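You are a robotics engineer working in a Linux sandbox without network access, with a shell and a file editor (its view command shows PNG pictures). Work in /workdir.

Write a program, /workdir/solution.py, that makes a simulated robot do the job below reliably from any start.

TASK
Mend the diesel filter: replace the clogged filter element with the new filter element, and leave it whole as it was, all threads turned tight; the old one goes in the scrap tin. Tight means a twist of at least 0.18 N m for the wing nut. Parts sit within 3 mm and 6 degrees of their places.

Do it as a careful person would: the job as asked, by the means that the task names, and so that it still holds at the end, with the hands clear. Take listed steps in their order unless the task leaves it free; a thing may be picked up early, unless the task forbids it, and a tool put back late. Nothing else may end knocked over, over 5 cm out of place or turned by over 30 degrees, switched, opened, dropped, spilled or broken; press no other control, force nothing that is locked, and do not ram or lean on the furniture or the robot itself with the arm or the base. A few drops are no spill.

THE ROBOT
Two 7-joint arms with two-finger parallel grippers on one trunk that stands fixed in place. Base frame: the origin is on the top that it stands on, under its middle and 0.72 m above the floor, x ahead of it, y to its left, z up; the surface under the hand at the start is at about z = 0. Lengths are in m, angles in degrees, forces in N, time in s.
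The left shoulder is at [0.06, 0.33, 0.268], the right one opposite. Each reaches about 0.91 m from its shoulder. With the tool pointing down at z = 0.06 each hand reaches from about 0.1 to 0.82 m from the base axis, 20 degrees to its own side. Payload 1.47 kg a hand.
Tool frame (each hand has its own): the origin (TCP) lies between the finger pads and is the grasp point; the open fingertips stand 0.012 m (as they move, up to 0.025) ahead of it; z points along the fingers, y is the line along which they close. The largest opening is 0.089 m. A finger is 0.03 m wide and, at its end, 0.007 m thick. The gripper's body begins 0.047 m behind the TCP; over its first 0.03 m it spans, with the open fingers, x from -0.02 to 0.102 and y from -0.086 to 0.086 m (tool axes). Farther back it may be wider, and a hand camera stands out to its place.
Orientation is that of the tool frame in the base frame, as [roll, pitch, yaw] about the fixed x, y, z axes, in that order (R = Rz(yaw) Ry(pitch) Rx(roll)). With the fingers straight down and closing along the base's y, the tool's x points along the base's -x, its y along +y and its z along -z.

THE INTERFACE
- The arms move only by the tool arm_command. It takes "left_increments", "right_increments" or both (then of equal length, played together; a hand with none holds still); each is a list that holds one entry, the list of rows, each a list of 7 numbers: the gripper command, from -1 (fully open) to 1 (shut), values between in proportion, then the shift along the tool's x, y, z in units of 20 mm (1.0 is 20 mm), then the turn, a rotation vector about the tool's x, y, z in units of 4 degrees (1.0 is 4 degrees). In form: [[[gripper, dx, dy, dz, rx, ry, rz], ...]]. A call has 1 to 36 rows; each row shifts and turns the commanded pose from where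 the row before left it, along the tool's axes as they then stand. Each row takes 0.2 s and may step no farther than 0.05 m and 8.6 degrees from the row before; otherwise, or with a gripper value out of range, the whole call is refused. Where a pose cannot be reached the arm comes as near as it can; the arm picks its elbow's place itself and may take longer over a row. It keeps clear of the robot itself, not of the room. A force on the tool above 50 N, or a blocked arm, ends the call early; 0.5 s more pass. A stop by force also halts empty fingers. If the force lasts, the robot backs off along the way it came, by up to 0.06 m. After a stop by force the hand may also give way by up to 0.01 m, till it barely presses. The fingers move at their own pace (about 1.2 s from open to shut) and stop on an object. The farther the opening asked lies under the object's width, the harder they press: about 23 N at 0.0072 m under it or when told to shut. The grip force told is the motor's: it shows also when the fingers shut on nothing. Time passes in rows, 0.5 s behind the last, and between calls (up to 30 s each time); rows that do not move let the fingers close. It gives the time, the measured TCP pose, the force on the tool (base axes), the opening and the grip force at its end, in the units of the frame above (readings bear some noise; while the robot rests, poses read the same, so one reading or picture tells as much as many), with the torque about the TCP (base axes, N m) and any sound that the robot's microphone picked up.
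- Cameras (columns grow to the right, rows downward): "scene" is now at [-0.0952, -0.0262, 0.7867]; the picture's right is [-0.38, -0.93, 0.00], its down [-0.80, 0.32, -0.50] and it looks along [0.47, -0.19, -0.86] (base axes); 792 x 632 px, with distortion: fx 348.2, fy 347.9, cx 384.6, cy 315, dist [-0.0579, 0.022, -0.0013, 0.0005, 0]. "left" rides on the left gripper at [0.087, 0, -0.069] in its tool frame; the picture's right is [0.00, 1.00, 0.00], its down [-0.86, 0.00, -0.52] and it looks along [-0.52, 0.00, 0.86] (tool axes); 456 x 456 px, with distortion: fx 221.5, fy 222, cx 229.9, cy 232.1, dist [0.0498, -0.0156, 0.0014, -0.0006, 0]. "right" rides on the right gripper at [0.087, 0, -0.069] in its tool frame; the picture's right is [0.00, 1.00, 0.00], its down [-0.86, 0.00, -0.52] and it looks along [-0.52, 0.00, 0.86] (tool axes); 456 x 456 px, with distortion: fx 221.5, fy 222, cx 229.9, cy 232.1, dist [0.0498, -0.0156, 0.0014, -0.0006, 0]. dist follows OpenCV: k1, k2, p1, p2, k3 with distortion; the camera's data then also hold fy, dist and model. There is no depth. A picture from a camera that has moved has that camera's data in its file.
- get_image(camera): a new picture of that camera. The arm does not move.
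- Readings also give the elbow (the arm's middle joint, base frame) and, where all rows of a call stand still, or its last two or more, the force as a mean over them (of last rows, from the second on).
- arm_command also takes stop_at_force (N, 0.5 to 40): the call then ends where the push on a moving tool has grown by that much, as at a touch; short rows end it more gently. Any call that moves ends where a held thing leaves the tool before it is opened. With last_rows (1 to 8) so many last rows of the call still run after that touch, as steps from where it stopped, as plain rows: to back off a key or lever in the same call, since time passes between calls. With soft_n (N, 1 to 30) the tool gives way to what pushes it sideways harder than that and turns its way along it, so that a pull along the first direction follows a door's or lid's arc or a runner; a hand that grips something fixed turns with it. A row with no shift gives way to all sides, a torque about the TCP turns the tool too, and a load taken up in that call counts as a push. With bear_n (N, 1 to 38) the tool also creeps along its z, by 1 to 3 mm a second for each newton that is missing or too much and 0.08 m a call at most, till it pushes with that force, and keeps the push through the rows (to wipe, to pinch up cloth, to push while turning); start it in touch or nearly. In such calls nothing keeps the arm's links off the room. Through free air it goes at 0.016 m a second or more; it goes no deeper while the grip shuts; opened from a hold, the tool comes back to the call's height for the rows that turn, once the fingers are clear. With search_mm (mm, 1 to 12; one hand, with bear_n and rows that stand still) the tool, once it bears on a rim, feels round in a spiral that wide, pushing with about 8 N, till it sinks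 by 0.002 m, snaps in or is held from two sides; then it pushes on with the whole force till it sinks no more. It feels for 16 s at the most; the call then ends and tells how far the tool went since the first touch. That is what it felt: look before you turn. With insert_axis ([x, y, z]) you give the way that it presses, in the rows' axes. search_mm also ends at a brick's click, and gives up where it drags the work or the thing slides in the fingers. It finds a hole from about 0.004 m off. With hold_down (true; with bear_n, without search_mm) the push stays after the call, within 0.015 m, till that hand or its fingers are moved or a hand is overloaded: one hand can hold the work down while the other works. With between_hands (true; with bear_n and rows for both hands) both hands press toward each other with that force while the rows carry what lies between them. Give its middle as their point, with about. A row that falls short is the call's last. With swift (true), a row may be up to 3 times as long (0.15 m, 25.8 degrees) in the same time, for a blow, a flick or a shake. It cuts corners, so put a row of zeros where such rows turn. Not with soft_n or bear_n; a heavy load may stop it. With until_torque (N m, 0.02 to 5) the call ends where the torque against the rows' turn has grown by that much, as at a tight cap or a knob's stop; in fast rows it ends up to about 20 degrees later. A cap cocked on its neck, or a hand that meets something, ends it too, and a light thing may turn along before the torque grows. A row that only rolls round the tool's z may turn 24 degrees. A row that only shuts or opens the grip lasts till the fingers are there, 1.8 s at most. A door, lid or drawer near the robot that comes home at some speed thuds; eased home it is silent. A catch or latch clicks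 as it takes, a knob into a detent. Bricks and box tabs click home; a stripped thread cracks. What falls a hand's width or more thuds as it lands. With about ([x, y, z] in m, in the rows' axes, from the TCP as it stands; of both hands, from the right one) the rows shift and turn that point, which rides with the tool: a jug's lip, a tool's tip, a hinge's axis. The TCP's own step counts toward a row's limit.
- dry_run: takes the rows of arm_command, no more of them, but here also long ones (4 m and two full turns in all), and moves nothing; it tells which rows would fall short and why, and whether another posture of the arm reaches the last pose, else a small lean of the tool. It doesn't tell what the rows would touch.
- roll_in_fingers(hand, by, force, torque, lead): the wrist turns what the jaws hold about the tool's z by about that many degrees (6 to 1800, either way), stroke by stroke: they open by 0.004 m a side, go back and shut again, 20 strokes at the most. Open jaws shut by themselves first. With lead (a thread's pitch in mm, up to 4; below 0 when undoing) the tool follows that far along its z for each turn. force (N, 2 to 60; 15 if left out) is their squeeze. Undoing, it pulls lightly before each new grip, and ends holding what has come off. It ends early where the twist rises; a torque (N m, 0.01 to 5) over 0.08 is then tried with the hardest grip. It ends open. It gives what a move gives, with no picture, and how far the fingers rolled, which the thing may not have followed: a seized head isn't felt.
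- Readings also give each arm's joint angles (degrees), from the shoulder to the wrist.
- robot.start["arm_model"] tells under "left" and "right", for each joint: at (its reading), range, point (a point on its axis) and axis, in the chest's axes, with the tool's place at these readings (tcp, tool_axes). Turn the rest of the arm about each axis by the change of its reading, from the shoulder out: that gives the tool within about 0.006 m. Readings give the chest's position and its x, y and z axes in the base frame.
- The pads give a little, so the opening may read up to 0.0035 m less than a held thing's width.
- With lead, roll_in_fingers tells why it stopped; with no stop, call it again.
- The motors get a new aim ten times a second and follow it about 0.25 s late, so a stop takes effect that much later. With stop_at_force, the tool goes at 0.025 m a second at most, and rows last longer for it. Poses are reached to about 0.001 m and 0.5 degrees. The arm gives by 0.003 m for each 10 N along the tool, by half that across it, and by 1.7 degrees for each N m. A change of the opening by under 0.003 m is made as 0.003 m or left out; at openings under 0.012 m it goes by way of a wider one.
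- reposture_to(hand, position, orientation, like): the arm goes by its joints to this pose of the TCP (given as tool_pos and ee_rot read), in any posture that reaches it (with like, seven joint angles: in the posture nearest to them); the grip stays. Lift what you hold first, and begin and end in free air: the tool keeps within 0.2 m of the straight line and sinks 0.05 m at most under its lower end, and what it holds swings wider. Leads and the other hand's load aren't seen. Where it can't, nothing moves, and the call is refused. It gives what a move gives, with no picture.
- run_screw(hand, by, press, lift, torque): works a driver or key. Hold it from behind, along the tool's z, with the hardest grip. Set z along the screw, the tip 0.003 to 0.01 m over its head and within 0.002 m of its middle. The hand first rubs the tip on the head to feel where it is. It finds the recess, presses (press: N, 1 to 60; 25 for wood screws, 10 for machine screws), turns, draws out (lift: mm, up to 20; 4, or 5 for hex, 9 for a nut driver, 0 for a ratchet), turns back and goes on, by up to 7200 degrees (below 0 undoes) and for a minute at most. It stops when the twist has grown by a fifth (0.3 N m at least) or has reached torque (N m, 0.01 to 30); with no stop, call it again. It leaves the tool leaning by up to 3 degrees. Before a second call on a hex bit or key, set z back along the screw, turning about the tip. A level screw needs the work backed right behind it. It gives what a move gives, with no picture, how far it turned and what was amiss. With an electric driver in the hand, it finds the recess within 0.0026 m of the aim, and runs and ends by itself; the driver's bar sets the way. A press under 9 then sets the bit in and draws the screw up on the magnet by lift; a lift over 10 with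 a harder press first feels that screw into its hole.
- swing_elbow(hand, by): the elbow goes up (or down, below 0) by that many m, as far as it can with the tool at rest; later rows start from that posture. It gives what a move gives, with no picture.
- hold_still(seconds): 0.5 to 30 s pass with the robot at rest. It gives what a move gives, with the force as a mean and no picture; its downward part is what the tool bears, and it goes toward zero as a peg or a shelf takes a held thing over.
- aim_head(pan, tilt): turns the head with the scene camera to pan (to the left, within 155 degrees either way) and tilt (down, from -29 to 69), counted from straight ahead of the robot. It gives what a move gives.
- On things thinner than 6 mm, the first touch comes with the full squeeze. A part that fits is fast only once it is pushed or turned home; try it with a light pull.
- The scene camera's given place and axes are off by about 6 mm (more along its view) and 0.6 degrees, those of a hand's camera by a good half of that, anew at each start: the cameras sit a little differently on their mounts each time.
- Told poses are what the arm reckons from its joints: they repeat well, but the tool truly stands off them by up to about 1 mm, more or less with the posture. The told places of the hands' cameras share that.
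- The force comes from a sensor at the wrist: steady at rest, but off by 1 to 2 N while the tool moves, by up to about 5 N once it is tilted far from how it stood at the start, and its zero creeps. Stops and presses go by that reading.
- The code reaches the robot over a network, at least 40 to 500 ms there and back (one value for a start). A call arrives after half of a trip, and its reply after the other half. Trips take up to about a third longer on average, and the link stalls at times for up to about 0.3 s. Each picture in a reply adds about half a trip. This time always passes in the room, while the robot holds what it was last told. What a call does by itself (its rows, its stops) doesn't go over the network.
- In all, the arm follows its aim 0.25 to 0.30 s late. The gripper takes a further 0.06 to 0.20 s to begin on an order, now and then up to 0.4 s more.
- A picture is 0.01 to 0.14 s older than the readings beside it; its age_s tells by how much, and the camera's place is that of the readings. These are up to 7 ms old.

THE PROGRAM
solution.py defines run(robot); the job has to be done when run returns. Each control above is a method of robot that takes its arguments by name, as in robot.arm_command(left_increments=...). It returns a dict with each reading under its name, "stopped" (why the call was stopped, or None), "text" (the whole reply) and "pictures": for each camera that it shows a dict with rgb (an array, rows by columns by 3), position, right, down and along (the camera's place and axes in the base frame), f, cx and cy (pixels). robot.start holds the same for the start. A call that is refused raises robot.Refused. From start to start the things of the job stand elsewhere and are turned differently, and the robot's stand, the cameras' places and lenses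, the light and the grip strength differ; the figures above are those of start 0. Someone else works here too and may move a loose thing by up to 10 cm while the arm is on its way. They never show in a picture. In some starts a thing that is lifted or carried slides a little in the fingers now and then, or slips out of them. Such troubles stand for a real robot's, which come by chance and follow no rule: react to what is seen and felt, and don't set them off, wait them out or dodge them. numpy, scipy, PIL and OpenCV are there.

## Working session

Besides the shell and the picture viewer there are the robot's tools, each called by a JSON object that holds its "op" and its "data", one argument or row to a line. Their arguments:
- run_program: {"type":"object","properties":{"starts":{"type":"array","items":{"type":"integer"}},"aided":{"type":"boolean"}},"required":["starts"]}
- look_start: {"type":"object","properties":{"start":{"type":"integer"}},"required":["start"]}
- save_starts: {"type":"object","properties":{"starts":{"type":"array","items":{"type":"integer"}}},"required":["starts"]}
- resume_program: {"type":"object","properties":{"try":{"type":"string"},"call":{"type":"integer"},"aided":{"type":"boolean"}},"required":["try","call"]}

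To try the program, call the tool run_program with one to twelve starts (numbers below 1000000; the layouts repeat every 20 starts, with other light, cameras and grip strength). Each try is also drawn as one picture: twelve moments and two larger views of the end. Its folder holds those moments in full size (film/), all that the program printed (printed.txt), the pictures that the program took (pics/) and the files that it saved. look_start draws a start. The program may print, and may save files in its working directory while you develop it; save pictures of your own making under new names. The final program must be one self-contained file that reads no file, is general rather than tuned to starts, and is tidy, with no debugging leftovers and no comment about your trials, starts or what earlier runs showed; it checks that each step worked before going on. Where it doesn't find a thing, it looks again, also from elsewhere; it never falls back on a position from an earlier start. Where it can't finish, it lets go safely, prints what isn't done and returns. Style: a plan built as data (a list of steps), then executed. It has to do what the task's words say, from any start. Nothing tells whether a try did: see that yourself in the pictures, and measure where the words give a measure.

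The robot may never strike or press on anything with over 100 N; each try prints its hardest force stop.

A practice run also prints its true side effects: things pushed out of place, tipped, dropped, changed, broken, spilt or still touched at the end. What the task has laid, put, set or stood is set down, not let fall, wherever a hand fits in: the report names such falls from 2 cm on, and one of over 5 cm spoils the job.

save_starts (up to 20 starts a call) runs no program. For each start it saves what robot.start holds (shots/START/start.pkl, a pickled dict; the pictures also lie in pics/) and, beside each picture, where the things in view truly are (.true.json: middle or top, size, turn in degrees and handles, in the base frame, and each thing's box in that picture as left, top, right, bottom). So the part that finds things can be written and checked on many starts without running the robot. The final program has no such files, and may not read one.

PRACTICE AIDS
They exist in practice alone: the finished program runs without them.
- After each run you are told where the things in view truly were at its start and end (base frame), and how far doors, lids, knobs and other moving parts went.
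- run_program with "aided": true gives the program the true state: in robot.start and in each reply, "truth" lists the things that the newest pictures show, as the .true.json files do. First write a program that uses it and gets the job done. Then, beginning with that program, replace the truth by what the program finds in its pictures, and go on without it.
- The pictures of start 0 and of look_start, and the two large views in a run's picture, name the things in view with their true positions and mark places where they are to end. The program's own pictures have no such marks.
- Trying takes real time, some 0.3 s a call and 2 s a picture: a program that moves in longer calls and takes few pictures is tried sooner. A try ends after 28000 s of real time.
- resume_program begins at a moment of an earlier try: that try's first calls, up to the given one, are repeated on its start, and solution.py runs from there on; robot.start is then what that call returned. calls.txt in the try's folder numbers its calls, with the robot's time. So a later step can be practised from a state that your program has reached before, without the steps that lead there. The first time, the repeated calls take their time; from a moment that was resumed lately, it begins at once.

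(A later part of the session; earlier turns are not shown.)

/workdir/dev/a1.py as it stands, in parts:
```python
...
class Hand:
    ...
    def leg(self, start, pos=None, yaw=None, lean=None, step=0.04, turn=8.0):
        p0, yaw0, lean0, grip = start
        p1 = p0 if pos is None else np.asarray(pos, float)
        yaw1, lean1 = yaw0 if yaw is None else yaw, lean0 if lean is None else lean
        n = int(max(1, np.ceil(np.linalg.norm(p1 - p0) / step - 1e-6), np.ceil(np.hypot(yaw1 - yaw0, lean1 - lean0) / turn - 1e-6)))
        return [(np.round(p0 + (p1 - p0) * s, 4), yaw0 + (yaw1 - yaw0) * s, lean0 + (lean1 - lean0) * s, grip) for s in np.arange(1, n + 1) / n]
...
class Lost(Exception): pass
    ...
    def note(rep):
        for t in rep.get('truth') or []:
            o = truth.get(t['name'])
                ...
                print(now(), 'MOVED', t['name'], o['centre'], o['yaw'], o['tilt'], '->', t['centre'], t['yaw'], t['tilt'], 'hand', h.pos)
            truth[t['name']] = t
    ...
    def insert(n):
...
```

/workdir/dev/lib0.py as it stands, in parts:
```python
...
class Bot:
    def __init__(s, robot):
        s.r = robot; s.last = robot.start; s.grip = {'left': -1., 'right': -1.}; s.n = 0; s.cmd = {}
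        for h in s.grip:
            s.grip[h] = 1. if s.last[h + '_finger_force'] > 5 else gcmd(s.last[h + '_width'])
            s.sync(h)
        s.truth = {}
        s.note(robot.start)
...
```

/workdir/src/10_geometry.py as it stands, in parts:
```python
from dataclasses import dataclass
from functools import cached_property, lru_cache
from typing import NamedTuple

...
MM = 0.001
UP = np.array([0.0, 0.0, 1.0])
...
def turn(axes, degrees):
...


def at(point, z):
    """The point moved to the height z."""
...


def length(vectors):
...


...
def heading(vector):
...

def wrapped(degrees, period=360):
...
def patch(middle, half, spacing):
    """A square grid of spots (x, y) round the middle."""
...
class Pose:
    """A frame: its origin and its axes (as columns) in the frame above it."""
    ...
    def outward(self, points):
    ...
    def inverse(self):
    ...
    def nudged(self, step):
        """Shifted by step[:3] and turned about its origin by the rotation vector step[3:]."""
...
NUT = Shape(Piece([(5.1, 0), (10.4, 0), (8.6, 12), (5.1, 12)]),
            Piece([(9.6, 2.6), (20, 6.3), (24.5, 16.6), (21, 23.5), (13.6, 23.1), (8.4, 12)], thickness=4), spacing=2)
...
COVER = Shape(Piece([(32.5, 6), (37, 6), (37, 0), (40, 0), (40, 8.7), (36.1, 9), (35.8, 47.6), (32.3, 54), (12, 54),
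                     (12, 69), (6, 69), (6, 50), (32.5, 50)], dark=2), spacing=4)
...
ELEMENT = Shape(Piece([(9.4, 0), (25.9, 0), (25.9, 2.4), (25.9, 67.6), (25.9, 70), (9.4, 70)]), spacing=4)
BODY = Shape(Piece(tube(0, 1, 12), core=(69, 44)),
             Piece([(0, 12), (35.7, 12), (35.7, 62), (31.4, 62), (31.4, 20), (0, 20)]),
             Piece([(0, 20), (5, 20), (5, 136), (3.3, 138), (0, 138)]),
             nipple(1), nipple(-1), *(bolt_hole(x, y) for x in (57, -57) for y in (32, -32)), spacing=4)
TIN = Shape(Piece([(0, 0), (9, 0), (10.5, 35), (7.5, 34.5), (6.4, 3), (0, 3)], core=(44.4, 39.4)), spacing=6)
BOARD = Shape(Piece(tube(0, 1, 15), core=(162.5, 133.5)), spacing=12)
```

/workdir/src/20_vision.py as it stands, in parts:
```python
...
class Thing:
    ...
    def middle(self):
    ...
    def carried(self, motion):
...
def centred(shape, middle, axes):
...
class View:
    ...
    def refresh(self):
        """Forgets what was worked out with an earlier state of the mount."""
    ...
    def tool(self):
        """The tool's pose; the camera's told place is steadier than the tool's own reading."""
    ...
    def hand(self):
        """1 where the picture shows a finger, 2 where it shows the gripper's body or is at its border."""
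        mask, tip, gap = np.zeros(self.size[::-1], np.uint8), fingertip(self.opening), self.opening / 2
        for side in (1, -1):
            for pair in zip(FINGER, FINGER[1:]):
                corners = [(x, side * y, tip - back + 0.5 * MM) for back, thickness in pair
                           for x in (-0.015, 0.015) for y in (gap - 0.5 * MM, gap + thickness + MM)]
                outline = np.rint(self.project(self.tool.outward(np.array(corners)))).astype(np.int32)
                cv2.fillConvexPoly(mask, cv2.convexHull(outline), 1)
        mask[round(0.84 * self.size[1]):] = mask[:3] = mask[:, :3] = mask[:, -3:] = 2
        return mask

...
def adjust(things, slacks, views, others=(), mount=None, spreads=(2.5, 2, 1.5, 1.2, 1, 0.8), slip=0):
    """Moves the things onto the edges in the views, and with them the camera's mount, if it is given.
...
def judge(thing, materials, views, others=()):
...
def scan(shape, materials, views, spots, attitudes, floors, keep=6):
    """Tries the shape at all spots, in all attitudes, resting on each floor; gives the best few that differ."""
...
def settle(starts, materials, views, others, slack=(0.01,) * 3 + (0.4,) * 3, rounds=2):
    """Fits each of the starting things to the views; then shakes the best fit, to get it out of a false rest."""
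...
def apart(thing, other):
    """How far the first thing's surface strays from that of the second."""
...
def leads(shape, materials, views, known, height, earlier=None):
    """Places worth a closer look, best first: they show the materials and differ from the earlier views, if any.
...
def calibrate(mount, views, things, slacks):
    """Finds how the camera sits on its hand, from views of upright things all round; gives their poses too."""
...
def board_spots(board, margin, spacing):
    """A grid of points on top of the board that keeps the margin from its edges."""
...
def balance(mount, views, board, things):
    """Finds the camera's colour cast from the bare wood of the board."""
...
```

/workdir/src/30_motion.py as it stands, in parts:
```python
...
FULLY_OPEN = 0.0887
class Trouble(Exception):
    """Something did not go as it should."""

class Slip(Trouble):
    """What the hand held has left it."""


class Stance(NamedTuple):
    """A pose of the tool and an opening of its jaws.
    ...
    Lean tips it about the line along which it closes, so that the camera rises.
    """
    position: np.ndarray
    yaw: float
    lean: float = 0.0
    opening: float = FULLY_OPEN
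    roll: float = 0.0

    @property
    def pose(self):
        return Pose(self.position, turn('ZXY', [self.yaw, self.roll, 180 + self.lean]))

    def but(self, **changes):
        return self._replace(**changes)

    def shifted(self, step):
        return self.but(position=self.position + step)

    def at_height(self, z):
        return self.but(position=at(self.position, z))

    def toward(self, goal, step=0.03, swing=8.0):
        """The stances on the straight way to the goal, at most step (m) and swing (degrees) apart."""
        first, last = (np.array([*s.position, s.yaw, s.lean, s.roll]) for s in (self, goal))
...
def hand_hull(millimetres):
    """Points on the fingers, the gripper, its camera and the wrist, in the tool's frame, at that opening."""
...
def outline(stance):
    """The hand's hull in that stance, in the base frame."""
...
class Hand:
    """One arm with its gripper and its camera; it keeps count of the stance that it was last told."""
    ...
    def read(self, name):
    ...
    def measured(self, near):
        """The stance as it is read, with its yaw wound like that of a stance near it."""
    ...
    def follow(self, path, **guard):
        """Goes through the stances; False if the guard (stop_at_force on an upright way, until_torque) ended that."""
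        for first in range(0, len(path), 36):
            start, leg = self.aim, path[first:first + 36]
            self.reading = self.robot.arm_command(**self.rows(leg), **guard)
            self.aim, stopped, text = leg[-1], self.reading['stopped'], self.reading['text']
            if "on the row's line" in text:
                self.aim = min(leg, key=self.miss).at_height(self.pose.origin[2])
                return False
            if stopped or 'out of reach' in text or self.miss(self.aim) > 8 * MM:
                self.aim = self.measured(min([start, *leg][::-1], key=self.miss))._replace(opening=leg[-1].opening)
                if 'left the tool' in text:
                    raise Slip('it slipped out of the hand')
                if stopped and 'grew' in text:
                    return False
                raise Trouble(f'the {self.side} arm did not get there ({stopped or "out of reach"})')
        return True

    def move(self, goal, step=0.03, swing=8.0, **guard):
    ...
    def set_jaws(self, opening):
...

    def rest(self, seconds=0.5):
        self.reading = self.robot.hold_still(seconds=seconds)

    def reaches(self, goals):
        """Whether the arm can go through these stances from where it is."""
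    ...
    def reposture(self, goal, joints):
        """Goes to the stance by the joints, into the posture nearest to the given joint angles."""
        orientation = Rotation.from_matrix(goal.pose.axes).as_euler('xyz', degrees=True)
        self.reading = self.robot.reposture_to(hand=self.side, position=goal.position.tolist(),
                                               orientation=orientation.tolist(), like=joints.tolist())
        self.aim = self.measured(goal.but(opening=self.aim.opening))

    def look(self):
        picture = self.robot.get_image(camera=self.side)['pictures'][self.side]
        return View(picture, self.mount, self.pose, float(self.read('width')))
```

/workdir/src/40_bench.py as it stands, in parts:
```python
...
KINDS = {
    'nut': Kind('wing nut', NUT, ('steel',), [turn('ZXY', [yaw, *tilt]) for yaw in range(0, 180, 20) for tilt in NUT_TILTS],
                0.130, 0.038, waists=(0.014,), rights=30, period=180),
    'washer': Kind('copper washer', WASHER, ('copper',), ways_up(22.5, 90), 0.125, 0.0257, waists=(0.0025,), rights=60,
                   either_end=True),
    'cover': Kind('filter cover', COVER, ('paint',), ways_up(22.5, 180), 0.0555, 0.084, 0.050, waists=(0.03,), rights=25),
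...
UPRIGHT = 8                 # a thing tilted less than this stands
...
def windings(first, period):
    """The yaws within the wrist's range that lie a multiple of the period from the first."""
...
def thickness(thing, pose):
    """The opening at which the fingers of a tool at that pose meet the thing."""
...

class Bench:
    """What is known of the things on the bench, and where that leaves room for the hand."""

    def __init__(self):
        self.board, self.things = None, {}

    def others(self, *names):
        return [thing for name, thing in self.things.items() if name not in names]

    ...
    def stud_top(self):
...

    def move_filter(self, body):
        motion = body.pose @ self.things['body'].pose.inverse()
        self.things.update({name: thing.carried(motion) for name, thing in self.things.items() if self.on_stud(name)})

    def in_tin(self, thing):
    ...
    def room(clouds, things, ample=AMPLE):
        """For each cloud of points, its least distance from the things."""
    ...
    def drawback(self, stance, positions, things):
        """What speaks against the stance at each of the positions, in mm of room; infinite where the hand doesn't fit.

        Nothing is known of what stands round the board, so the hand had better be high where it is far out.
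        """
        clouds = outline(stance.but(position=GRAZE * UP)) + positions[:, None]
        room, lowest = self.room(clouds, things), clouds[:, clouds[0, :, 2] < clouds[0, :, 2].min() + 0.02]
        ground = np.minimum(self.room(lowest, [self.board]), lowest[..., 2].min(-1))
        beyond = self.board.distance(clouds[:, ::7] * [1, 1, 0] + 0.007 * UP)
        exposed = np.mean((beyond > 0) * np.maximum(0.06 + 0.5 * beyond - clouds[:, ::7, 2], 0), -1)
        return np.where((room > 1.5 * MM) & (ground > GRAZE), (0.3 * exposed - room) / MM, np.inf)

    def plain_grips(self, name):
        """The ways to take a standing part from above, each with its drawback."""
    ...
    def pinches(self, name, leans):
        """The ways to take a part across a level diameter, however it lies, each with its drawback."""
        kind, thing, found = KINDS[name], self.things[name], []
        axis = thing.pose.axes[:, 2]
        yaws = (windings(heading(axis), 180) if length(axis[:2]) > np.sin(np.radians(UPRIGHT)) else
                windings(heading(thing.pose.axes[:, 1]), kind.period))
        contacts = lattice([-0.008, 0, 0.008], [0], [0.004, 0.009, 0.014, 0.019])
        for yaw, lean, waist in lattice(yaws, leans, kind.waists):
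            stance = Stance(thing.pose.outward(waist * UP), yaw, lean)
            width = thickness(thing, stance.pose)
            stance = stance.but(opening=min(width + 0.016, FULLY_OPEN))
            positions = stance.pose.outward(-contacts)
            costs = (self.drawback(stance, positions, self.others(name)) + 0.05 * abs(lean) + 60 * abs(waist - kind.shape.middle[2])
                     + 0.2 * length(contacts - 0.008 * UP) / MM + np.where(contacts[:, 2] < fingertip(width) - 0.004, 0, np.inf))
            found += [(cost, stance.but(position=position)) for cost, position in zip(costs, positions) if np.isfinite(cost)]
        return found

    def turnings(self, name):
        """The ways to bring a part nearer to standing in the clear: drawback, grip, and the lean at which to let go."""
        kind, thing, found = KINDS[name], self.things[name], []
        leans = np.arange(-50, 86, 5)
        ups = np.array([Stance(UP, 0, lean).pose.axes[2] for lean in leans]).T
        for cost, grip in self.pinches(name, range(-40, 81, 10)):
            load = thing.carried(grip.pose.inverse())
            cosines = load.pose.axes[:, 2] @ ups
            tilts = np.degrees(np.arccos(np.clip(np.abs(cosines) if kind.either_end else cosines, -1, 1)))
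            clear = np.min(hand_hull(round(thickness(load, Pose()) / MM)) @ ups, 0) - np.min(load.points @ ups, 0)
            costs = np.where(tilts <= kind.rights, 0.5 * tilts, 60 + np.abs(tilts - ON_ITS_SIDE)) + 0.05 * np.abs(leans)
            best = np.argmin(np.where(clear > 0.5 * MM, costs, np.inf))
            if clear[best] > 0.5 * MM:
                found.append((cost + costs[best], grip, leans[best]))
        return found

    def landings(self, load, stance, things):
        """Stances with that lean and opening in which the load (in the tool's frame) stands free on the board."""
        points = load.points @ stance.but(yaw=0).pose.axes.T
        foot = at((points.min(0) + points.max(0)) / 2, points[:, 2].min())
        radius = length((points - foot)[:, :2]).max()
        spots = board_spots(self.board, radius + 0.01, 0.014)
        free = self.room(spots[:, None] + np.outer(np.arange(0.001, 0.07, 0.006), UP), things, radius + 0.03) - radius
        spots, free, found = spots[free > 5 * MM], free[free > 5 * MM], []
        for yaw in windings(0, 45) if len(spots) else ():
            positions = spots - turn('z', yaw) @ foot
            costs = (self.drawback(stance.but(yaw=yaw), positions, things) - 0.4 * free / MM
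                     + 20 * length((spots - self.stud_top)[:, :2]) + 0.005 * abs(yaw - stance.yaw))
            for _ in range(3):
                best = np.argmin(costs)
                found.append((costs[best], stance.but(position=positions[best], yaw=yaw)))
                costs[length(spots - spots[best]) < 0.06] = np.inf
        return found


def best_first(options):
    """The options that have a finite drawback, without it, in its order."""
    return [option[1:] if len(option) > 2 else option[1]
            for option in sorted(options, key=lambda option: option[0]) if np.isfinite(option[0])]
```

```bash
cd /workdir; python3 - <<'E'
p='src/30_motion.py'; s=open(p).read()
s=s.replace('''class Slip(Trouble):
    """What the hand held has left it."""


''','')
s=s.replace("""                self.aim = self.measured(min([start, *leg][::-1], key=self.miss))._replace(opening=leg[-1].opening)
                if 'left the tool' in text:
                    raise Slip('it slipped out of the hand')
                if stopped and 'grew' in text:
                    return False
                raise Trouble(f'the {self.side} arm did not get there ({stopped or "out of reach"})')
""","""                self.aim = self.measured(min([start, *leg], key=self.miss)).but(opening=leg[-1].opening)
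                if 'grew' in text:
                    return False
                raise Trouble(f'the {self.side} arm did not get there: {stopped or "out of reach"}')
""")
s=s.replace("""    @property
    def pose(self):
        return Pose(self.read('tool_pos'), turn('xyz', self.read('ee_rot')))
""","""    @property
    def pose(self):
        return Pose(self.read('tool_pos'), turn('xyz', self.read('ee_rot')))

    @property
    def opening(self):
        return float(self.read('width'))
""").replace("float(self.read('width')))","self.opening)")
s=s.replace("""    def rest(self,""","""    def feel_down(self, z, step, force):
        \"\"\"Sinks toward the height z till the force tells of a touch; gives how far above z that was.\"\"\"
        self.move(self.aim.at_height(z), step, stop_at_force=force)
        return self.aim.position[2] - z

    def rest(self,""")
open(p,'w').write(s)

p='src/40_bench.py'; s=open(p).read()
s=s.replace("0.06 + 0.5 * beyond","0.06 + beyond").replace("+ 0.05 * abs(lean) +","+ (lean / 25) ** 2 +").replace("+ 0.05 * np.abs(leans)","+ (leans / 25) ** 2")
a=s.index("    def landings("); b=s.index("def best_first")
s=s[:a]+'''    def landings(self, load, stance, spots, drawbacks, yaws, things):
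        """Stances with that lean and opening that stand the load (in the tool's frame) on one of the spots."""
        foot, found = footprint(load, stance.lean)[0], []
        for yaw in yaws if len(spots) else ():
            positions = spots - turn('z', yaw) @ foot
            costs = drawbacks + self.drawback(stance.but(yaw=yaw), positions, things) + 0.005 * abs(yaw - stance.yaw)
            for _ in range(3):
                best = np.argmin(costs)
                found.append((costs[best], stance.but(position=positions[best], yaw=yaw)))
                costs[length(spots - spots[best]) < 0.06] = np.inf
        return found

    def on_board(self, name, load, stance):
        """The ways to stand the part on a free spot of the board, each with its drawback."""
        things, radius = self.others(name), footprint(load, stance.lean)[1]
        if 'tin' in self.things:
            things.append(Thing(ELEMENT, self.things['tin'].pose))
        spots = board_spots(self.board, radius + 0.01, 0.014)
        free = self.room(spots[:, None] + np.outer(np.arange(0.001, 0.07, 0.006), UP), things, radius + 0.03) - radius
        drawbacks = 20 * length((spots - self.stud_top)[:, :2]) - 0.4 * free / MM
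        return self.landings(load, stance, spots[free > 5 * MM], drawbacks[free > 5 * MM], windings(0, 45), things)

    def into_tin(self, name, load, stance):
        """The ways to stand the part in the middle of the tin, each with its drawback."""
        tin = self.things['tin'].pose
        yaws = windings(heading(tin.axes[:, 0]), 45)
        return self.landings(load, stance, tin.outward(3 * MM * UP)[None], 0, yaws, self.others(name))


'''+s[b:]
s=s.replace('''class Bench:''','''def footprint(load, lean):
    """The point under the middle of a load, from the grasp point at yaw 0 and that lean, and its radius round it."""
    points = Stance(np.zeros(3), 0, lean).pose.outward(load.points)
    foot = at((points.min(0) + points.max(0)) / 2, points[:, 2].min())
    return foot, length((points - foot)[:, :2]).max()


class Bench:''')
s=s.replace('''    def move_filter(self, body):
        motion = body.pose @ self.things['body'].pose.inverse()
        self.things.update({name: thing.carried(motion) for name, thing in self.things.items() if self.on_stud(name)})
''','''    def note(self, name, thing):
        """Notes where a thing is; what is on the stud goes along with the filter body."""
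        if name == 'body':
            motion = thing.pose @ self.things[name].pose.inverse()
            self.things.update({part: old.carried(motion) for part, old in self.things.items() if self.on_stud(part)})
        self.things[name] = thing

    def stands(self, name):
        """Whether the thing stands upright on the board or beside it."""
        thing = self.things[name]
        inside = 'tin' in self.things and self.in_tin(thing)
        return thing.pose.tilt < UPRIGHT and thing.pose.origin[2] < BOARD.height + 2 * MM and not inside

    def levelled(self, name, thing):
        """A nearly upright thing, made quite so and set on the floor that it is near."""
        floors = np.array([0, BOARD.height, BOARD.height + 0.012, self.seat(name).pose.origin[2]])
        z = thing.middle[2] - thing.shape.middle[2]
        floor = floors[np.argmin(np.abs(floors - z))]
        return Thing(thing.shape, Pose(at(thing.middle, floor if abs(floor - z) < 2.5 * MM else z),
                                       turn('z', heading(thing.pose.axes[:, 0]))))
''')
open(p,'w').write(s)
E
cat > src/50_job.py <<'E'


# ---------------------------------------------------------------- the job

STACK = ('old', 'plate', 'cover', 'washer', 'nut')      # as the filter is found, from the bottom up
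PITCH = 1.5 * MM
TIGHT = 0.25                                            # N m; the filter body itself turns at not much more

# Slacks: the doubt in a pose, in m along and radians about the base axes.
LEVEL = np.array([0.004, 0.004, 0.0001, 0.001, 0.001, 0.15])
ROUGH = np.array([0.02, 0.02, 0.0004, 0.001, 0.001, 0.1])
HELD = np.array([0.003, 0.0005, 0.001, 0.005, 0.05, 0.02])
SEATED = np.array([0.001, 0.001, 0.004, 0.03, 0.03, 0.02])

# Shares of a thing's edges that have to show: where it is expected, and where it is sought.
CONFIRMED, FOUND = 0.32, 0.5

# Where the hand looks from: x, y, z and yaw. First in the base frame, then from the board's middle.
LOOKOUTS = ((0.38, 0.05, 0.38, 0), (0.33, -0.05, 0.38, -90), (0.27, 0.05, 0.38, -180), (0.5, -0.2, 0.38, 0), (0.4, 0.2, 0.38, -30))
STATIONS = ((0.2, 0, 0.38, 0), (0.02, 0, 0.38, 0), (0, -0.125, 0.38, -90), (-0.06, 0, 0.38, -180))
FAR_STATIONS = ((0.1, 0.15, 0.36, -230), (-0.1, -0.2, 0.36, -150), (0.1, -0.3, 0.36, -60), (0.2, 0.12, 0.36, 20))
OUT_OF_THE_WAY = Stance(np.array([0.25, 0.52, 0.42]), 0)

# The heights at which a loose thing may rest: on the bench, and on the filter.
LOW_FLOORS, HIGH_FLOORS = (0, 0.005, 0.01, 0.015, 0.021, 0.027), (0.105, 0.115, 0.125, 0.133, 0.14, 0.147, 0.153)

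# Where a hole is sought (mm) if it isn't found at the first try; a held part is less sure along x.
FEELING = np.array([(0, 0), (1.1, 0), (-1.1, 0), (0, 1), (0, -1), (2.2, 0), (-2.2, 0), (1.1, 1), (-1.1, -1)]) * MM


def upright(shape, spot, z, yaw=0.0):
    return Thing(shape, Pose(at(spot, z), turn('z', yaw)))


class Job:
    """The steps of the plan, and the skills that they are made of. The right hand does the work."""

    def __init__(self, robot):
        self.robot, self.hand, self.left, self.bench = robot, Hand(robot, 'right'), Hand(robot, 'left'), Bench()
        self.held = self.load = None    # the name of the part in the hand, and that part in the tool's frame
        self.width = 0.0                # the opening at which the jaws last closed on a part
        self.tare = 0.0                 # the upward force that the empty hand reads
        self.home = None                # a stance over the board and the joint angles in it
        self.views = self.first = None  # the latest survey, while it holds; the first one and what was known then

    # -------- getting about

    def route(self, start, goal, load=None):
        """Up, across and down: the corners of a way that passes over everything."""
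        top = max(thing.points[:, 2].max() for thing in self.bench.things.values()) if self.bench.things else 0.2
        points = np.vstack([hand_hull(0), load.points]) if load else hand_hull(0)
        level = top + 0.015 - min(np.min(points @ start.but(lean=lean).pose.axes[2])
                                  for lean in np.linspace(start.lean, goal.lean, 5))
        return [start.at_height(max(level, start.position[2])), goal.at_height(max(level, goal.position[2])), goal]

    def travel(self, goal):
        for corner in self.route(self.hand.aim, goal.but(opening=0) if self.load else goal, self.load):
            if np.abs(np.hstack(corner) - np.hstack(self.hand.aim)).max() > 0.3 * MM:
                self.hand.move(corner, step=0.025 if self.load else 0.04)
                self.check_load()

    def reachable(self, goals, start=None, load=None):
        """The first of the goals that the arm can get to, by way of the start if there is one."""
        lead = self.route(self.hand.aim, start) if start else []
        return next((goal for goal in goals[:16] if self.hand.reaches(lead + self.route(start or self.hand.aim, goal, load))), None)

    def go_home(self):
        """Goes up over the board, and into the usual posture if the arm has lost it."""
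        (stance, joints), hand = self.home, self.hand
        stance = stance.but(opening=0) if self.load else stance
        with suppress(Trouble):
            hand.move(hand.aim.at_height(max(hand.aim.position[2], stance.position[2])))
        if hand.reaches([stance]):
            hand.move(stance)
        if np.abs(hand.read('joint angles') - joints).max() > 15:
            hand.reposture(stance, joints)

    # -------- looking

    def look_from(self, stance):
        self.travel(stance)
        return self.hand.look()

    def survey(self, stations):
        """Views of the bench from those stations that the arm reaches."""
        stances = [Stance(at(self.bench.board.middle, 0) + place, yaw) for *place, yaw in stations]
        return [self.look_from(stance) for stance in stances if self.reachable([stance])]

    def find_filter(self):
        """Finds the filter by its painted cover, and the board under it."""
        self.left.move(OUT_OF_THE_WAY, step=0.04)
        bench, steel, lid = self.bench, KINDS['body'].materials, BOARD.height + KINDS['cover'].seat
        for *place, yaw in LOOKOUTS:
            views = [self.look_from(Stance(np.array(place), yaw))]
            for lead in leads(COVER, ('paint',), views, [], lid + 0.04)[0][:6]:
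                covers = scan(COVER, ('paint',), views, patch(lead, 0.04, 0.003), [np.eye(3)], [lid], 2)
                cover = settle(covers, ('paint',), views, [], LEVEL, 0)
                bodies = scan(BODY, steel, views, patch(cover.thing.middle, 0.006, 0.003), KINDS['body'].attitudes, [BOARD.height], 2)
                body = settle(bodies, steel, views, [cover.thing], LEVEL, 0)
                if min(cover.edges, body.edges) > CONFIRMED and cover.colour > 0:
                    boards = [Thing(BOARD, body.thing.pose @ Pose((side * 0.075, 0, -BOARD.height))) for side in (1, -1)]
                    bench.board = settle(boards, ('wood',), views, [body.thing, cover.thing], ROUGH, 0).thing
                    bench.things = {'body': body.thing}
                    bench.things.update({name: bench.seat(name) for name in STACK})
                    return
        raise Trouble('the filter is not to be seen')

    def measure(self):
        """Surveys the bench and goes round the filter, to learn just where it stands and how the camera sits."""
        bench, mount = self.bench, self.hand.mount

        def refit(views, names):
            *fitted, bench.board = calibrate(mount, views, [*map(bench.things.get, names), bench.board], [ROUGH] * (len(names) + 1))
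            bench.note('body', fitted[0])
            for view in (*self.views, *views):
                view.refresh()
            return fitted

        self.views = self.survey(STATIONS)
        balance(mount, self.views, bench.board, bench.others())
        refit(self.views, ('body', 'cover'))
        close = []
        for yaw, lean, z, back in ((-180, 0, .3, 0), (-180, 0, .2, 0), (-90, 0, .2, 0), (0, 0, .3, 0), (0, -25, .215, .03), (0, 0, .2, 0)):
            close.append(self.look_from(Stance(at(bench.stud_top, z) + turn('z', yaw)[:, 0] * back, yaw, lean)))
            if yaw == -90:
                self.home = self.hand.aim.at_height(0.35), None
                self.hand.move(self.home[0])
                self.home = self.hand.aim, self.hand.read('joint angles')
        nut = bench.things['nut']
        nuts = scan(NUT, ('steel',), close, patch(nut.middle, 0.004, 0.001), KINDS['body'].attitudes, [nut.pose.origin[2]], 1)
        bench.things['nut'] = nuts[0]
        fitted = refit(close, ('body', 'cover', 'nut'))
        bench.things['nut'] = upright(NUT, bench.stud_top, bench.seat('nut').pose.origin[2], heading(fitted[2].pose.axes[:, 0]))
        if judge(fitted[0], ('steel',), close, fitted[1:]).edges < 0.4:
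            raise Trouble('the pictures of the filter do not agree')
        self.first = self.views, bench.things

    def sighted(self, name, view, slack=LEVEL):
        """Whether the view shows the thing about where it is thought to be; notes just where."""
        others = self.bench.others(name) + ([self.load.carried(view.tool)] if self.load else [])
        sighting = settle([self.bench.things[name]], KINDS[name].materials, [view], others, slack, rounds=int(name != 'body'))
        if sighting.edges > CONFIRMED:
            self.bench.note(name, sighting.thing)
        return sighting.edges > CONFIRMED

    def confirm(self, name, view, slack=LEVEL):
        if not self.sighted(name, view, slack):
            if name != 'body':
                del self.bench.things[name]
            else:
                self.inspect(name, self.bench.stud_top, [BOARD.height], 0.12)
            raise Trouble(f'the {KINDS[name].title} is not where it was')

    def inspect(self, name, place, floors=LOW_FLOORS, half=0.03):
        """Looks at a place from three sides; True if the thing is there, in whatever way it lies."""
        bench, kind, away = self.bench, KINDS[name], heading(self.bench.stud_top - place)
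        for yaw in sorted(windings(0, 45), key=lambda yaw: abs(wrapped(yaw - away)) + 0.1 * abs(yaw - self.hand.aim.yaw)):
            stances = [Stance(at(place, 0.2 + 0.4 * max(floors) + (half - 0.03)) + turn('z', yaw) @ offset, yaw)
                       for offset in ((-0.03, 0.07, 0), (0.06, 0, 0), (-0.03, -0.07, 0))]
            if self.hand.reaches(self.route(self.hand.aim, stances[0], self.load) + stances[1:]):
                break
        else:
            return False
        views, others = [self.look_from(stance) for stance in stances], bench.others(name)
        starts = scan(kind.shape, kind.materials, views, patch(place, half, 0.0025), kind.attitudes, floors)
        if bench.on_stud('body') and name not in ('tin', 'body') and length((place - bench.stud_top)[:2]) < half:
            starts.append(bench.seat(name))
        sighting = settle(starts, kind.materials, views, others)
        thing = sighting.thing
        if sighting.edges < FOUND or name != 'body' and bench.room(thing.points[None], others)[0] < -6 * MM:
            return False
        if kind.either_end and thing.pose.tilt > 90:
            thing = centred(kind.shape, thing.middle, thing.pose.axes @ turn('x', 180))
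        if thing.pose.tilt < UPRIGHT:
            thing = adjust([bench.levelled(name, thing)], [LEVEL], views, others)[0]
        bench.note(name, thing)
        return True

    def places(self, name, views, earlier):
        """Where the views suggest that the thing may be, the likeliest first, with the floors to try there."""
        bench, kind = self.bench, KINDS[name]
        if name == 'tin':
            tins = scan(TIN, kind.materials, views, patch(bench.board.middle, 0.22, 0.005), kind.attitudes, (0, 0.008, 0.015), 3)
            return [(tin.middle, LOW_FLOORS) for tin in tins]
        height, found = 0.008 + 0.45 * kind.shape.height, []
        if earlier:
            now, then = ([thing for key, thing in known.items() if key not in ('body', 'tin')] for known in (bench.things, earlier[1]))
            points, heats = leads(kind.shape, kind.materials, views, now, height, (earlier[0], then))
            found = [(point, LOW_FLOORS) for point in points[heats > 0.12][:3]]
            found.insert(int(np.sum(heats[:1] > 0.25)), (bench.stud_top, HIGH_FLOORS))
        points = leads(kind.shape, kind.materials[:1], views, bench.others(), height)[0]
        return found + [(point, LOW_FLOORS) for point in points[:3] if all(length(point - other) > 0.03 for other, _ in found)]

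    def locate(self, name):
        """Seeks the thing all over the bench, unless its place is known."""
        if name in self.bench.things:
            return
        self.views = self.views or self.survey(STATIONS)
        comparable = self.views is not self.first[0] and len(self.views) == len(self.first[0])
        if not any(self.inspect(name, *place) for place in self.places(name, self.views, self.first if comparable else None)):
            if not any(self.inspect(name, *place) for place in self.places(name, self.survey(FAR_STATIONS), None)):
                raise Trouble(f'the {KINDS[name].title} is not to be found')

    # -------- taking and putting

    def holds(self):
        """Whether the jaws are still on what they closed on; they get time to close again if they have given."""
        if abs(self.hand.opening - self.width) > 2 * MM or self.hand.read('finger_force') < 12:
            self.hand.rest(1.5)
        return abs(self.hand.opening - self.width) < 2.8 * MM

    def check_load(self):
        if self.load and not self.holds():
            raise Trouble(f'the {KINDS[self.held].title} has slipped out of the hand')

    def plain_grip(self, name):
        """The best way to take the part upright from above, if there is one."""
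        if self.bench.things[name].pose.tilt < UPRIGHT or self.bench.on_stud(name):
            return self.reachable(best_first(self.bench.plain_grips(name)))

    def grasp(self, name, grip):
        """Closes the jaws on the part, after a look from just above it and another from between the fingers."""
        hand, bench = self.hand, self.bench
        planned, on_stud = bench.things[name], bench.on_stud(name)
        top = max(planned.points[:, 2].max(), on_stud * bench.stud_top[2])
        view = self.look_from(grip.shifted((top + 0.012 - outline(grip)[:, 2].min()) * UP))
        if on_stud:
            self.confirm('body', view)
        self.confirm(name, view)
        seen = bench.things[name]
        motion = seen.pose @ planned.pose.inverse()
        position = bench.stud_top if on_stud else motion.outward(grip.position)
        grip = grip.but(position=at(position, grip.position[2]), yaw=grip.yaw + heading(motion.axes[:, 0]))
        hand.move(grip.at_height(hand.aim.position[2]))
        short = hand.feel_down(grip.position[2], 0.004, 5)
        if short > 0:
            hand.move(hand.aim.shifted(MM * UP))
        if short > 3 * MM or not on_stud and not (self.sighted(name, hand.look()) and apart(bench.things[name], seen) < 3 * MM):
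            del bench.things[name]
            raise Trouble(f'the fingers did not get round the {KINDS[name].title}')
        bench.things[name], self.tare, self.views = seen, hand.read('force')[2], None
        hand.set_jaws(0)
        self.width = hand.opening
        if not 0.5 < self.width / thickness(seen, hand.aim.pose) < 1.5:
            del bench.things[name]
            raise Trouble(f'the jaws did not close on the {KINDS[name].title}')

    def lift(self, name):
        """Lifts the part that the jaws have closed on, till it is clear of the stud or of the ground."""
        hand, on_stud = self.hand, self.bench.on_stud(name)
        if on_stud and name == 'nut':
            self.unscrew()
        thing = self.bench.things.pop(name)
        load = thing.carried(hand.aim.pose.inverse())
        self.held, self.load = name, load.nudged([0, -load.middle[1], 0, 0, 0, 0])
        start, rise = hand.aim, 0.015 + on_stud * (self.bench.stud_top - thing.pose.origin)[2]
        if not hand.move(start.shifted(rise * UP), 0.005, stop_at_force=8):
            hand.feel_down(start.position[2], 0.005, 5)
            self.held = self.load = None
            raise Trouble(f'the {KINDS[name].title} is stuck')
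        self.check_load()

    def let_go(self):
        """Opens the jaws a little and draws them up off the part."""
        hand, name, thing = self.hand, self.held, self.load.carried(self.hand.aim.pose)
        self.check_load()
        self.held = self.load = None
        self.bench.things[name] = thing
        hand.set_jaws(min(self.width + 0.012, FULLY_OPEN))
        hand.move(hand.aim.shifted((thing.points[:, 2].max() + 0.012 - outline(hand.aim)[:, 2].min()) * UP), 0.015)

    def set_down(self, goal):
        """Sets the load down by touch."""
        self.travel(goal.shifted(0.02 * UP))
        for _ in range(2):
            above = self.hand.feel_down(goal.position[2] - 0.012, 0.0025, 2.5) - 0.012
            if above < 4 * MM:
                break
        if above > 0.014:
            raise Trouble(f'something is in the way of the {KINDS[self.held].title}')
        self.let_go()

    def moves(self, name):
        """Pairs of a grip and a landing on the board that bring the part nearer to standing free, the best first."""
        bench, tried = self.bench, set()
        plain = self.plain_grip(name)
        for grip, lean in chain([(plain, 0)] if plain else [], best_first(bench.turnings(name)) if not plain else []):
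            if (grip.yaw, grip.lean) not in tried and len(tried) < 40:
                tried.add((grip.yaw, grip.lean))
                if grip is plain or self.reachable([grip]):
                    load = bench.things[name].carried(grip.pose.inverse())
                    goal = self.reachable(best_first(bench.on_board(name, load, grip.but(lean=lean))), grip, load)
                    if goal:
                        yield grip, goal

    def clear(self, name):
        """Brings the part to stand upright and free, where it can be taken from above."""
        for _ in range(5):
            self.locate(name)
            if self.bench.stands(name) and self.plain_grip(name):
                return
            grip, goal = next(self.moves(name), (None, None))
            if not grip:
                del self.bench.things[name]
                raise Trouble(f'there is no way to get at the {KINDS[name].title}')
            self.grasp(name, grip)
            self.lift(name)
            self.set_down(goal)
            if grip.lean or goal.lean:
                self.go_home()
            if grip.lean or goal.lean or not self.sighted(name, self.hand.look()):
                self.inspect(name, self.bench.things.pop(name).middle)
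        raise Trouble(f'the {KINDS[name].title} will not stand')

    def take(self, name):
        """Takes the part upright from above."""
        self.locate(name)
        if not self.bench.on_stud(name):
            self.clear(name)
        grip = self.plain_grip(name)
        if not grip:
            raise Trouble(f'the {KINDS[name].title} is out of reach')
        self.grasp(name, grip)
        self.lift(name)

    # -------- the wing nut

    def twist(self, yaw, swing=15, **guard):
        """Turns the nut till the hand is at that yaw, following the thread."""
        aim = self.hand.aim
        return self.hand.move(Stance(aim.position + PITCH * (yaw - aim.yaw) / 360 * UP, yaw, opening=0), swing=swing, **guard)

    def regrip(self, yaw):
        """Lets go of the wings, swings back to that yaw, and takes them again."""
        wide = self.hand.aim.but(opening=2 * NUT.radius + 0.009)
        self.hand.follow([wide, *wide.toward(wide.but(yaw=yaw), swing=23), wide.but(yaw=yaw, opening=0)])
        if not self.holds():
            del self.bench.things['nut']
            raise Trouble('the jaws did not close on the wings')

    def thread_holds(self):
        """Whether the nut withstands a light pull."""
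        start = self.hand.aim
        pulled = start.shifted(2.2 * MM * UP)
        self.hand.follow([pulled] * 5)
        pull = self.tare - self.hand.read('force')[2]
        self.hand.move(start)
        return pull > 2.2

    def unscrew(self):
        for _ in range(20):
            self.twist(0)
            if not self.thread_holds():
                self.bench.things['nut'] = upright(NUT, self.bench.stud_top, self.hand.aim.position[2] - KINDS['nut'].hold)
                return
            self.regrip(-180)
        raise Trouble('the wing nut does not come off')

    def start_thread(self):
        """Sets the held nut on the stud and gives it half a turn; True if the thread has caught."""
        hand, load = self.hand, self.load
        touch = self.bench.stud_top[2] + load.pose.origin[2]
        hand.move(hand.aim.at_height(touch + 0.006), 0.005)
        if not 0 < hand.feel_down(touch - 0.005, 0.001, 3) < 0.01:
            return False
        self.check_load()
        self.held = self.load = None
        self.bench.things['nut'] = load.carried(hand.aim.pose)
        self.twist(-180)
        if self.thread_holds():
            hand.set_jaws(0.02)
            return True
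        self.held, self.load = 'nut', load
        del self.bench.things['nut']
        return False

    def tighten(self):
        hand = self.hand
        if 'nut' not in self.bench.things or not self.bench.on_stud('nut'):
            self.fit('nut')
        self.grasp('nut', self.bench.plain_grips('nut')[0][1])
        for _ in range(20):
            if not self.twist(hand.aim.yaw - 180 if hand.aim.yaw > -45 else -180, until_torque=0.1):
                break
            self.regrip(hand.aim.yaw + 180)
        torques = [0.0]
        while torques[-1] < TIGHT and len(torques) < 11:
            self.twist(hand.aim.yaw - 2.5)
            hand.rest()
            torques.append(hand.read('torque')[2])
        self.bench.things['nut'] = upright(NUT, self.bench.stud_top, hand.aim.position[2] - KINDS['nut'].hold, hand.aim.yaw)
        hand.set_jaws(0.03)
        if max(torques) < 0.21:
            raise Trouble('the wing nut is not tight yet')
        print(f'The wing nut is turned tight with {max(torques):.2f} N m.')

    # -------- the elements and the parts over them

    def scrap(self, name):
        """Sets the part down in the tin, standing or lying."""
        bench = self.bench
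        if 'tin' in bench.things:
            self.inspect('tin', bench.things.pop('tin').middle)
        self.locate('tin')
        self.locate(name)
        lying = abs(bench.things[name].pose.tilt - 90) < 2 * UPRIGHT
        grip = self.reachable(best_first(bench.pinches(name, [0]))) if lying else self.plain_grip(name)
        if grip:
            self.grasp(name, grip)
            self.lift(name)
        elif bench.in_tin(bench.things[name]):
            return
        else:
            self.take(name)
        stance, tin = self.hand.aim.but(opening=self.width + 0.012), bench.things['tin']
        goal = self.reachable(best_first(bench.into_tin(name, self.load, stance)), load=self.load)
        if not goal:
            raise Trouble('there is no way into the tin')
        self.confirm('tin', self.look_from(goal.shifted(0.08 * UP)))
        self.set_down(goal.shifted(bench.things['tin'].middle - tin.middle))
        if not (self.inspect(name, bench.things.pop(name).middle) and bench.in_tin(bench.things[name])):
            raise Trouble(f'the {KINDS[name].title} is not in the tin')

    def line_up(self, offset):
        """Brings the load's hole over the stud, by what the picture shows of both."""
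        hand, bench, kind = self.hand, self.bench, KINDS[self.held]

        def over_stud():
            down = Stance(np.zeros(3), 0, opening=0)
            hole, foot = (down.pose.outward(self.load.pose.outward(z * UP)) for z in (kind.mouth, 0))
            return down.but(position=bench.stud_top + 0.015 * UP - at(hole, foot[2]))

        view = self.look_from(over_stud())
        self.confirm('body', view)
        sighting = settle([self.load.carried(view.tool)], kind.materials, [view], bench.others(), HELD, 1)
        if sighting.edges < 0.25 or sighting.thing.pose.tilt > 6:
            raise Trouble(f'the {kind.title} has shifted in the fingers')
        self.load = sighting.thing.carried(view.tool.inverse())
        hand.move(over_stud().shifted(at(offset, 0)))

    def slide_on(self):
        """Lowers the load over the stud, slowly where it may meet something; True if it came down to its seat."""
        hand, name = self.hand, self.held
        hang = self.load.pose.origin[2]
        entry, seat = self.bench.stud_top[2] - KINDS[name].mouth + hang, self.bench.seat(name).pose.origin[2] + hang
        path = [hand.aim]
        for z, step in ((entry + 0.004, 0.004), (entry - 0.004, 0.001), (seat + 0.004, 0.004), (seat - 0.005, 0.0015)):
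            path += path[-1].toward(hand.aim.at_height(z), step)
        hand.follow(path[1:], stop_at_force=2.5)
        if hand.aim.position[2] > seat + 0.005:
            return False
        self.let_go()
        self.bench.things[name] = self.bench.seat(name)
        self.confirm(name, self.look_from(hand.aim.at_height(max(hand.aim.position[2], 0.2)).but(opening=0.07)), SEATED)
        if apart(self.bench.things[name], self.bench.seat(name)) > 3 * MM:
            raise Trouble(f'the {KINDS[name].title} does not sit right')
        return True

    def fit(self, name):
        """Puts the part on the stud: down on its seat, or, if it is the nut, with its thread started."""
        self.take(name)
        for offset in FEELING:
            self.line_up(offset)
            if self.start_thread() if name == 'nut' else self.slide_on():
                return
        raise Trouble(f'the {KINDS[name].title} does not go onto the stud')

    def check(self):
        """Looks the whole over once more, and leaves the hand clear."""
        bench = self.bench
        view = self.look_from(Stance(at(bench.stud_top, 0.22), 0))
        for name in ('body', 'cover', 'nut'):
            self.confirm(name, view, LEVEL if name == 'body' else SEATED)
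        if abs(bench.things['nut'].pose.origin[2] - bench.seat('nut').pose.origin[2]) > 3 * MM:
            raise Trouble('the wing nut stands too high')
        if not (self.inspect('old', bench.things.pop('old', bench.things['tin']).middle) and bench.in_tin(bench.things['old'])):
            self.scrap('old')
        self.go_home()

    # -------- when something has gone wrong

    def regroup(self):
        """Gets the hand up and empty; what it still holds is set down on the board."""
        hand, self.views = self.hand, None
        hand.rest(1.5)
        if self.load and not self.holds():
            self.held = self.load = None
        if not self.load:
            hand.set_jaws(min(max(hand.opening, self.width) + 0.012, FULLY_OPEN))
        if self.home:
            self.go_home()
        if self.load:
            name, stance = self.held, hand.aim.but(opening=self.width + 0.012)
            goal = self.reachable(best_first(self.bench.on_board(name, self.load, stance)), load=self.load)
            if not goal:
                raise Trouble(f'there is no room to set the {KINDS[name].title} down')
            self.set_down(goal)
            self.inspect(name, self.bench.things.pop(name).middle)

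    def attempt(self, action, *arguments, tries=7):
        """Does a step, beginning it anew after each trouble; False if it can't be done."""
        troubled = False
        for number in range(tries + 1):
            try:
                if troubled:
                    self.regroup()
                if number < tries:
                    action(self, *arguments)
                return number < tries
            except (Trouble, self.robot.Refused) as trouble:
                print(f'Trouble: {trouble}')
                troubled = True
        return False


PLAN = [
    ('find the filter', Job.find_filter),
    ('measure where the filter stands', Job.measure),
    ('find the scrap tin', Job.locate, 'tin'),
    ('have the new element stand ready', Job.clear, 'new'),
    ('undo the wing nut and set it aside', Job.clear, 'nut'),
    ('set the copper washer aside', Job.clear, 'washer'),
    ('set the cover aside', Job.clear, 'cover'),
    ('set the pressure plate aside', Job.clear, 'plate'),
    ('put the clogged element in the scrap tin', Job.scrap, 'old'),
    ('fit the new element', Job.fit, 'new'),
    ('fit the pressure plate', Job.fit, 'plate'),
    ('fit the cover', Job.fit, 'cover'),
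    ('fit the copper washer', Job.fit, 'washer'),
    ('start the wing nut on its thread', Job.fit, 'nut'),
    ('tighten the wing nut', Job.tighten),
    ('check the work', Job.check),
]


def run(robot):
    job = Job(robot)
    for number, (_, *step) in enumerate(PLAN):
        if not job.attempt(*step):
            print('Not done:', '; '.join(title for title, *_ in PLAN[number:]))
            return
    print('The filter is mended.')
E
python3 - <<'E'
p='/workdir/src/10_geometry.py'; s=open(p).read()
s=s.replace("from dataclasses import dataclass\n","from contextlib import suppress\nfrom dataclasses import dataclass\n").replace("from typing import","from itertools import chain\nfrom typing import")
open(p,'w').write(s)
E
grep -rh "row's line" runs/*/printed.txt | head -2 | cut -c1-400
```

```text
[10.8] touch ->[ 0.2  -0.03  0.02] p=[0.196, -0.0256, 0.0627] r=[-176.3, 1.1, -90.2] F=[-0.3, -0.3, 0.5] T=[0.02, -0.01, -0.03] w=0.0887 ff=0.1 q=[143.7, -39.6, -81.9, 153.5, -61.1, 49.8, -158.3] stop=stopped in row 5 (right hand): the force on the tool changed by as much as was asked; the commanded pose now lies on the row's line, as far along as the tool got
       right joints allow a turn about the tool's z of: [360.0, -20.0] | stops so far: 1, the hardest at 54 N | stopped in row 5 (right hand): the force on the tool changed by as much as was asked; the commanded pose now lies on the row's line, as far along as the tool got
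```

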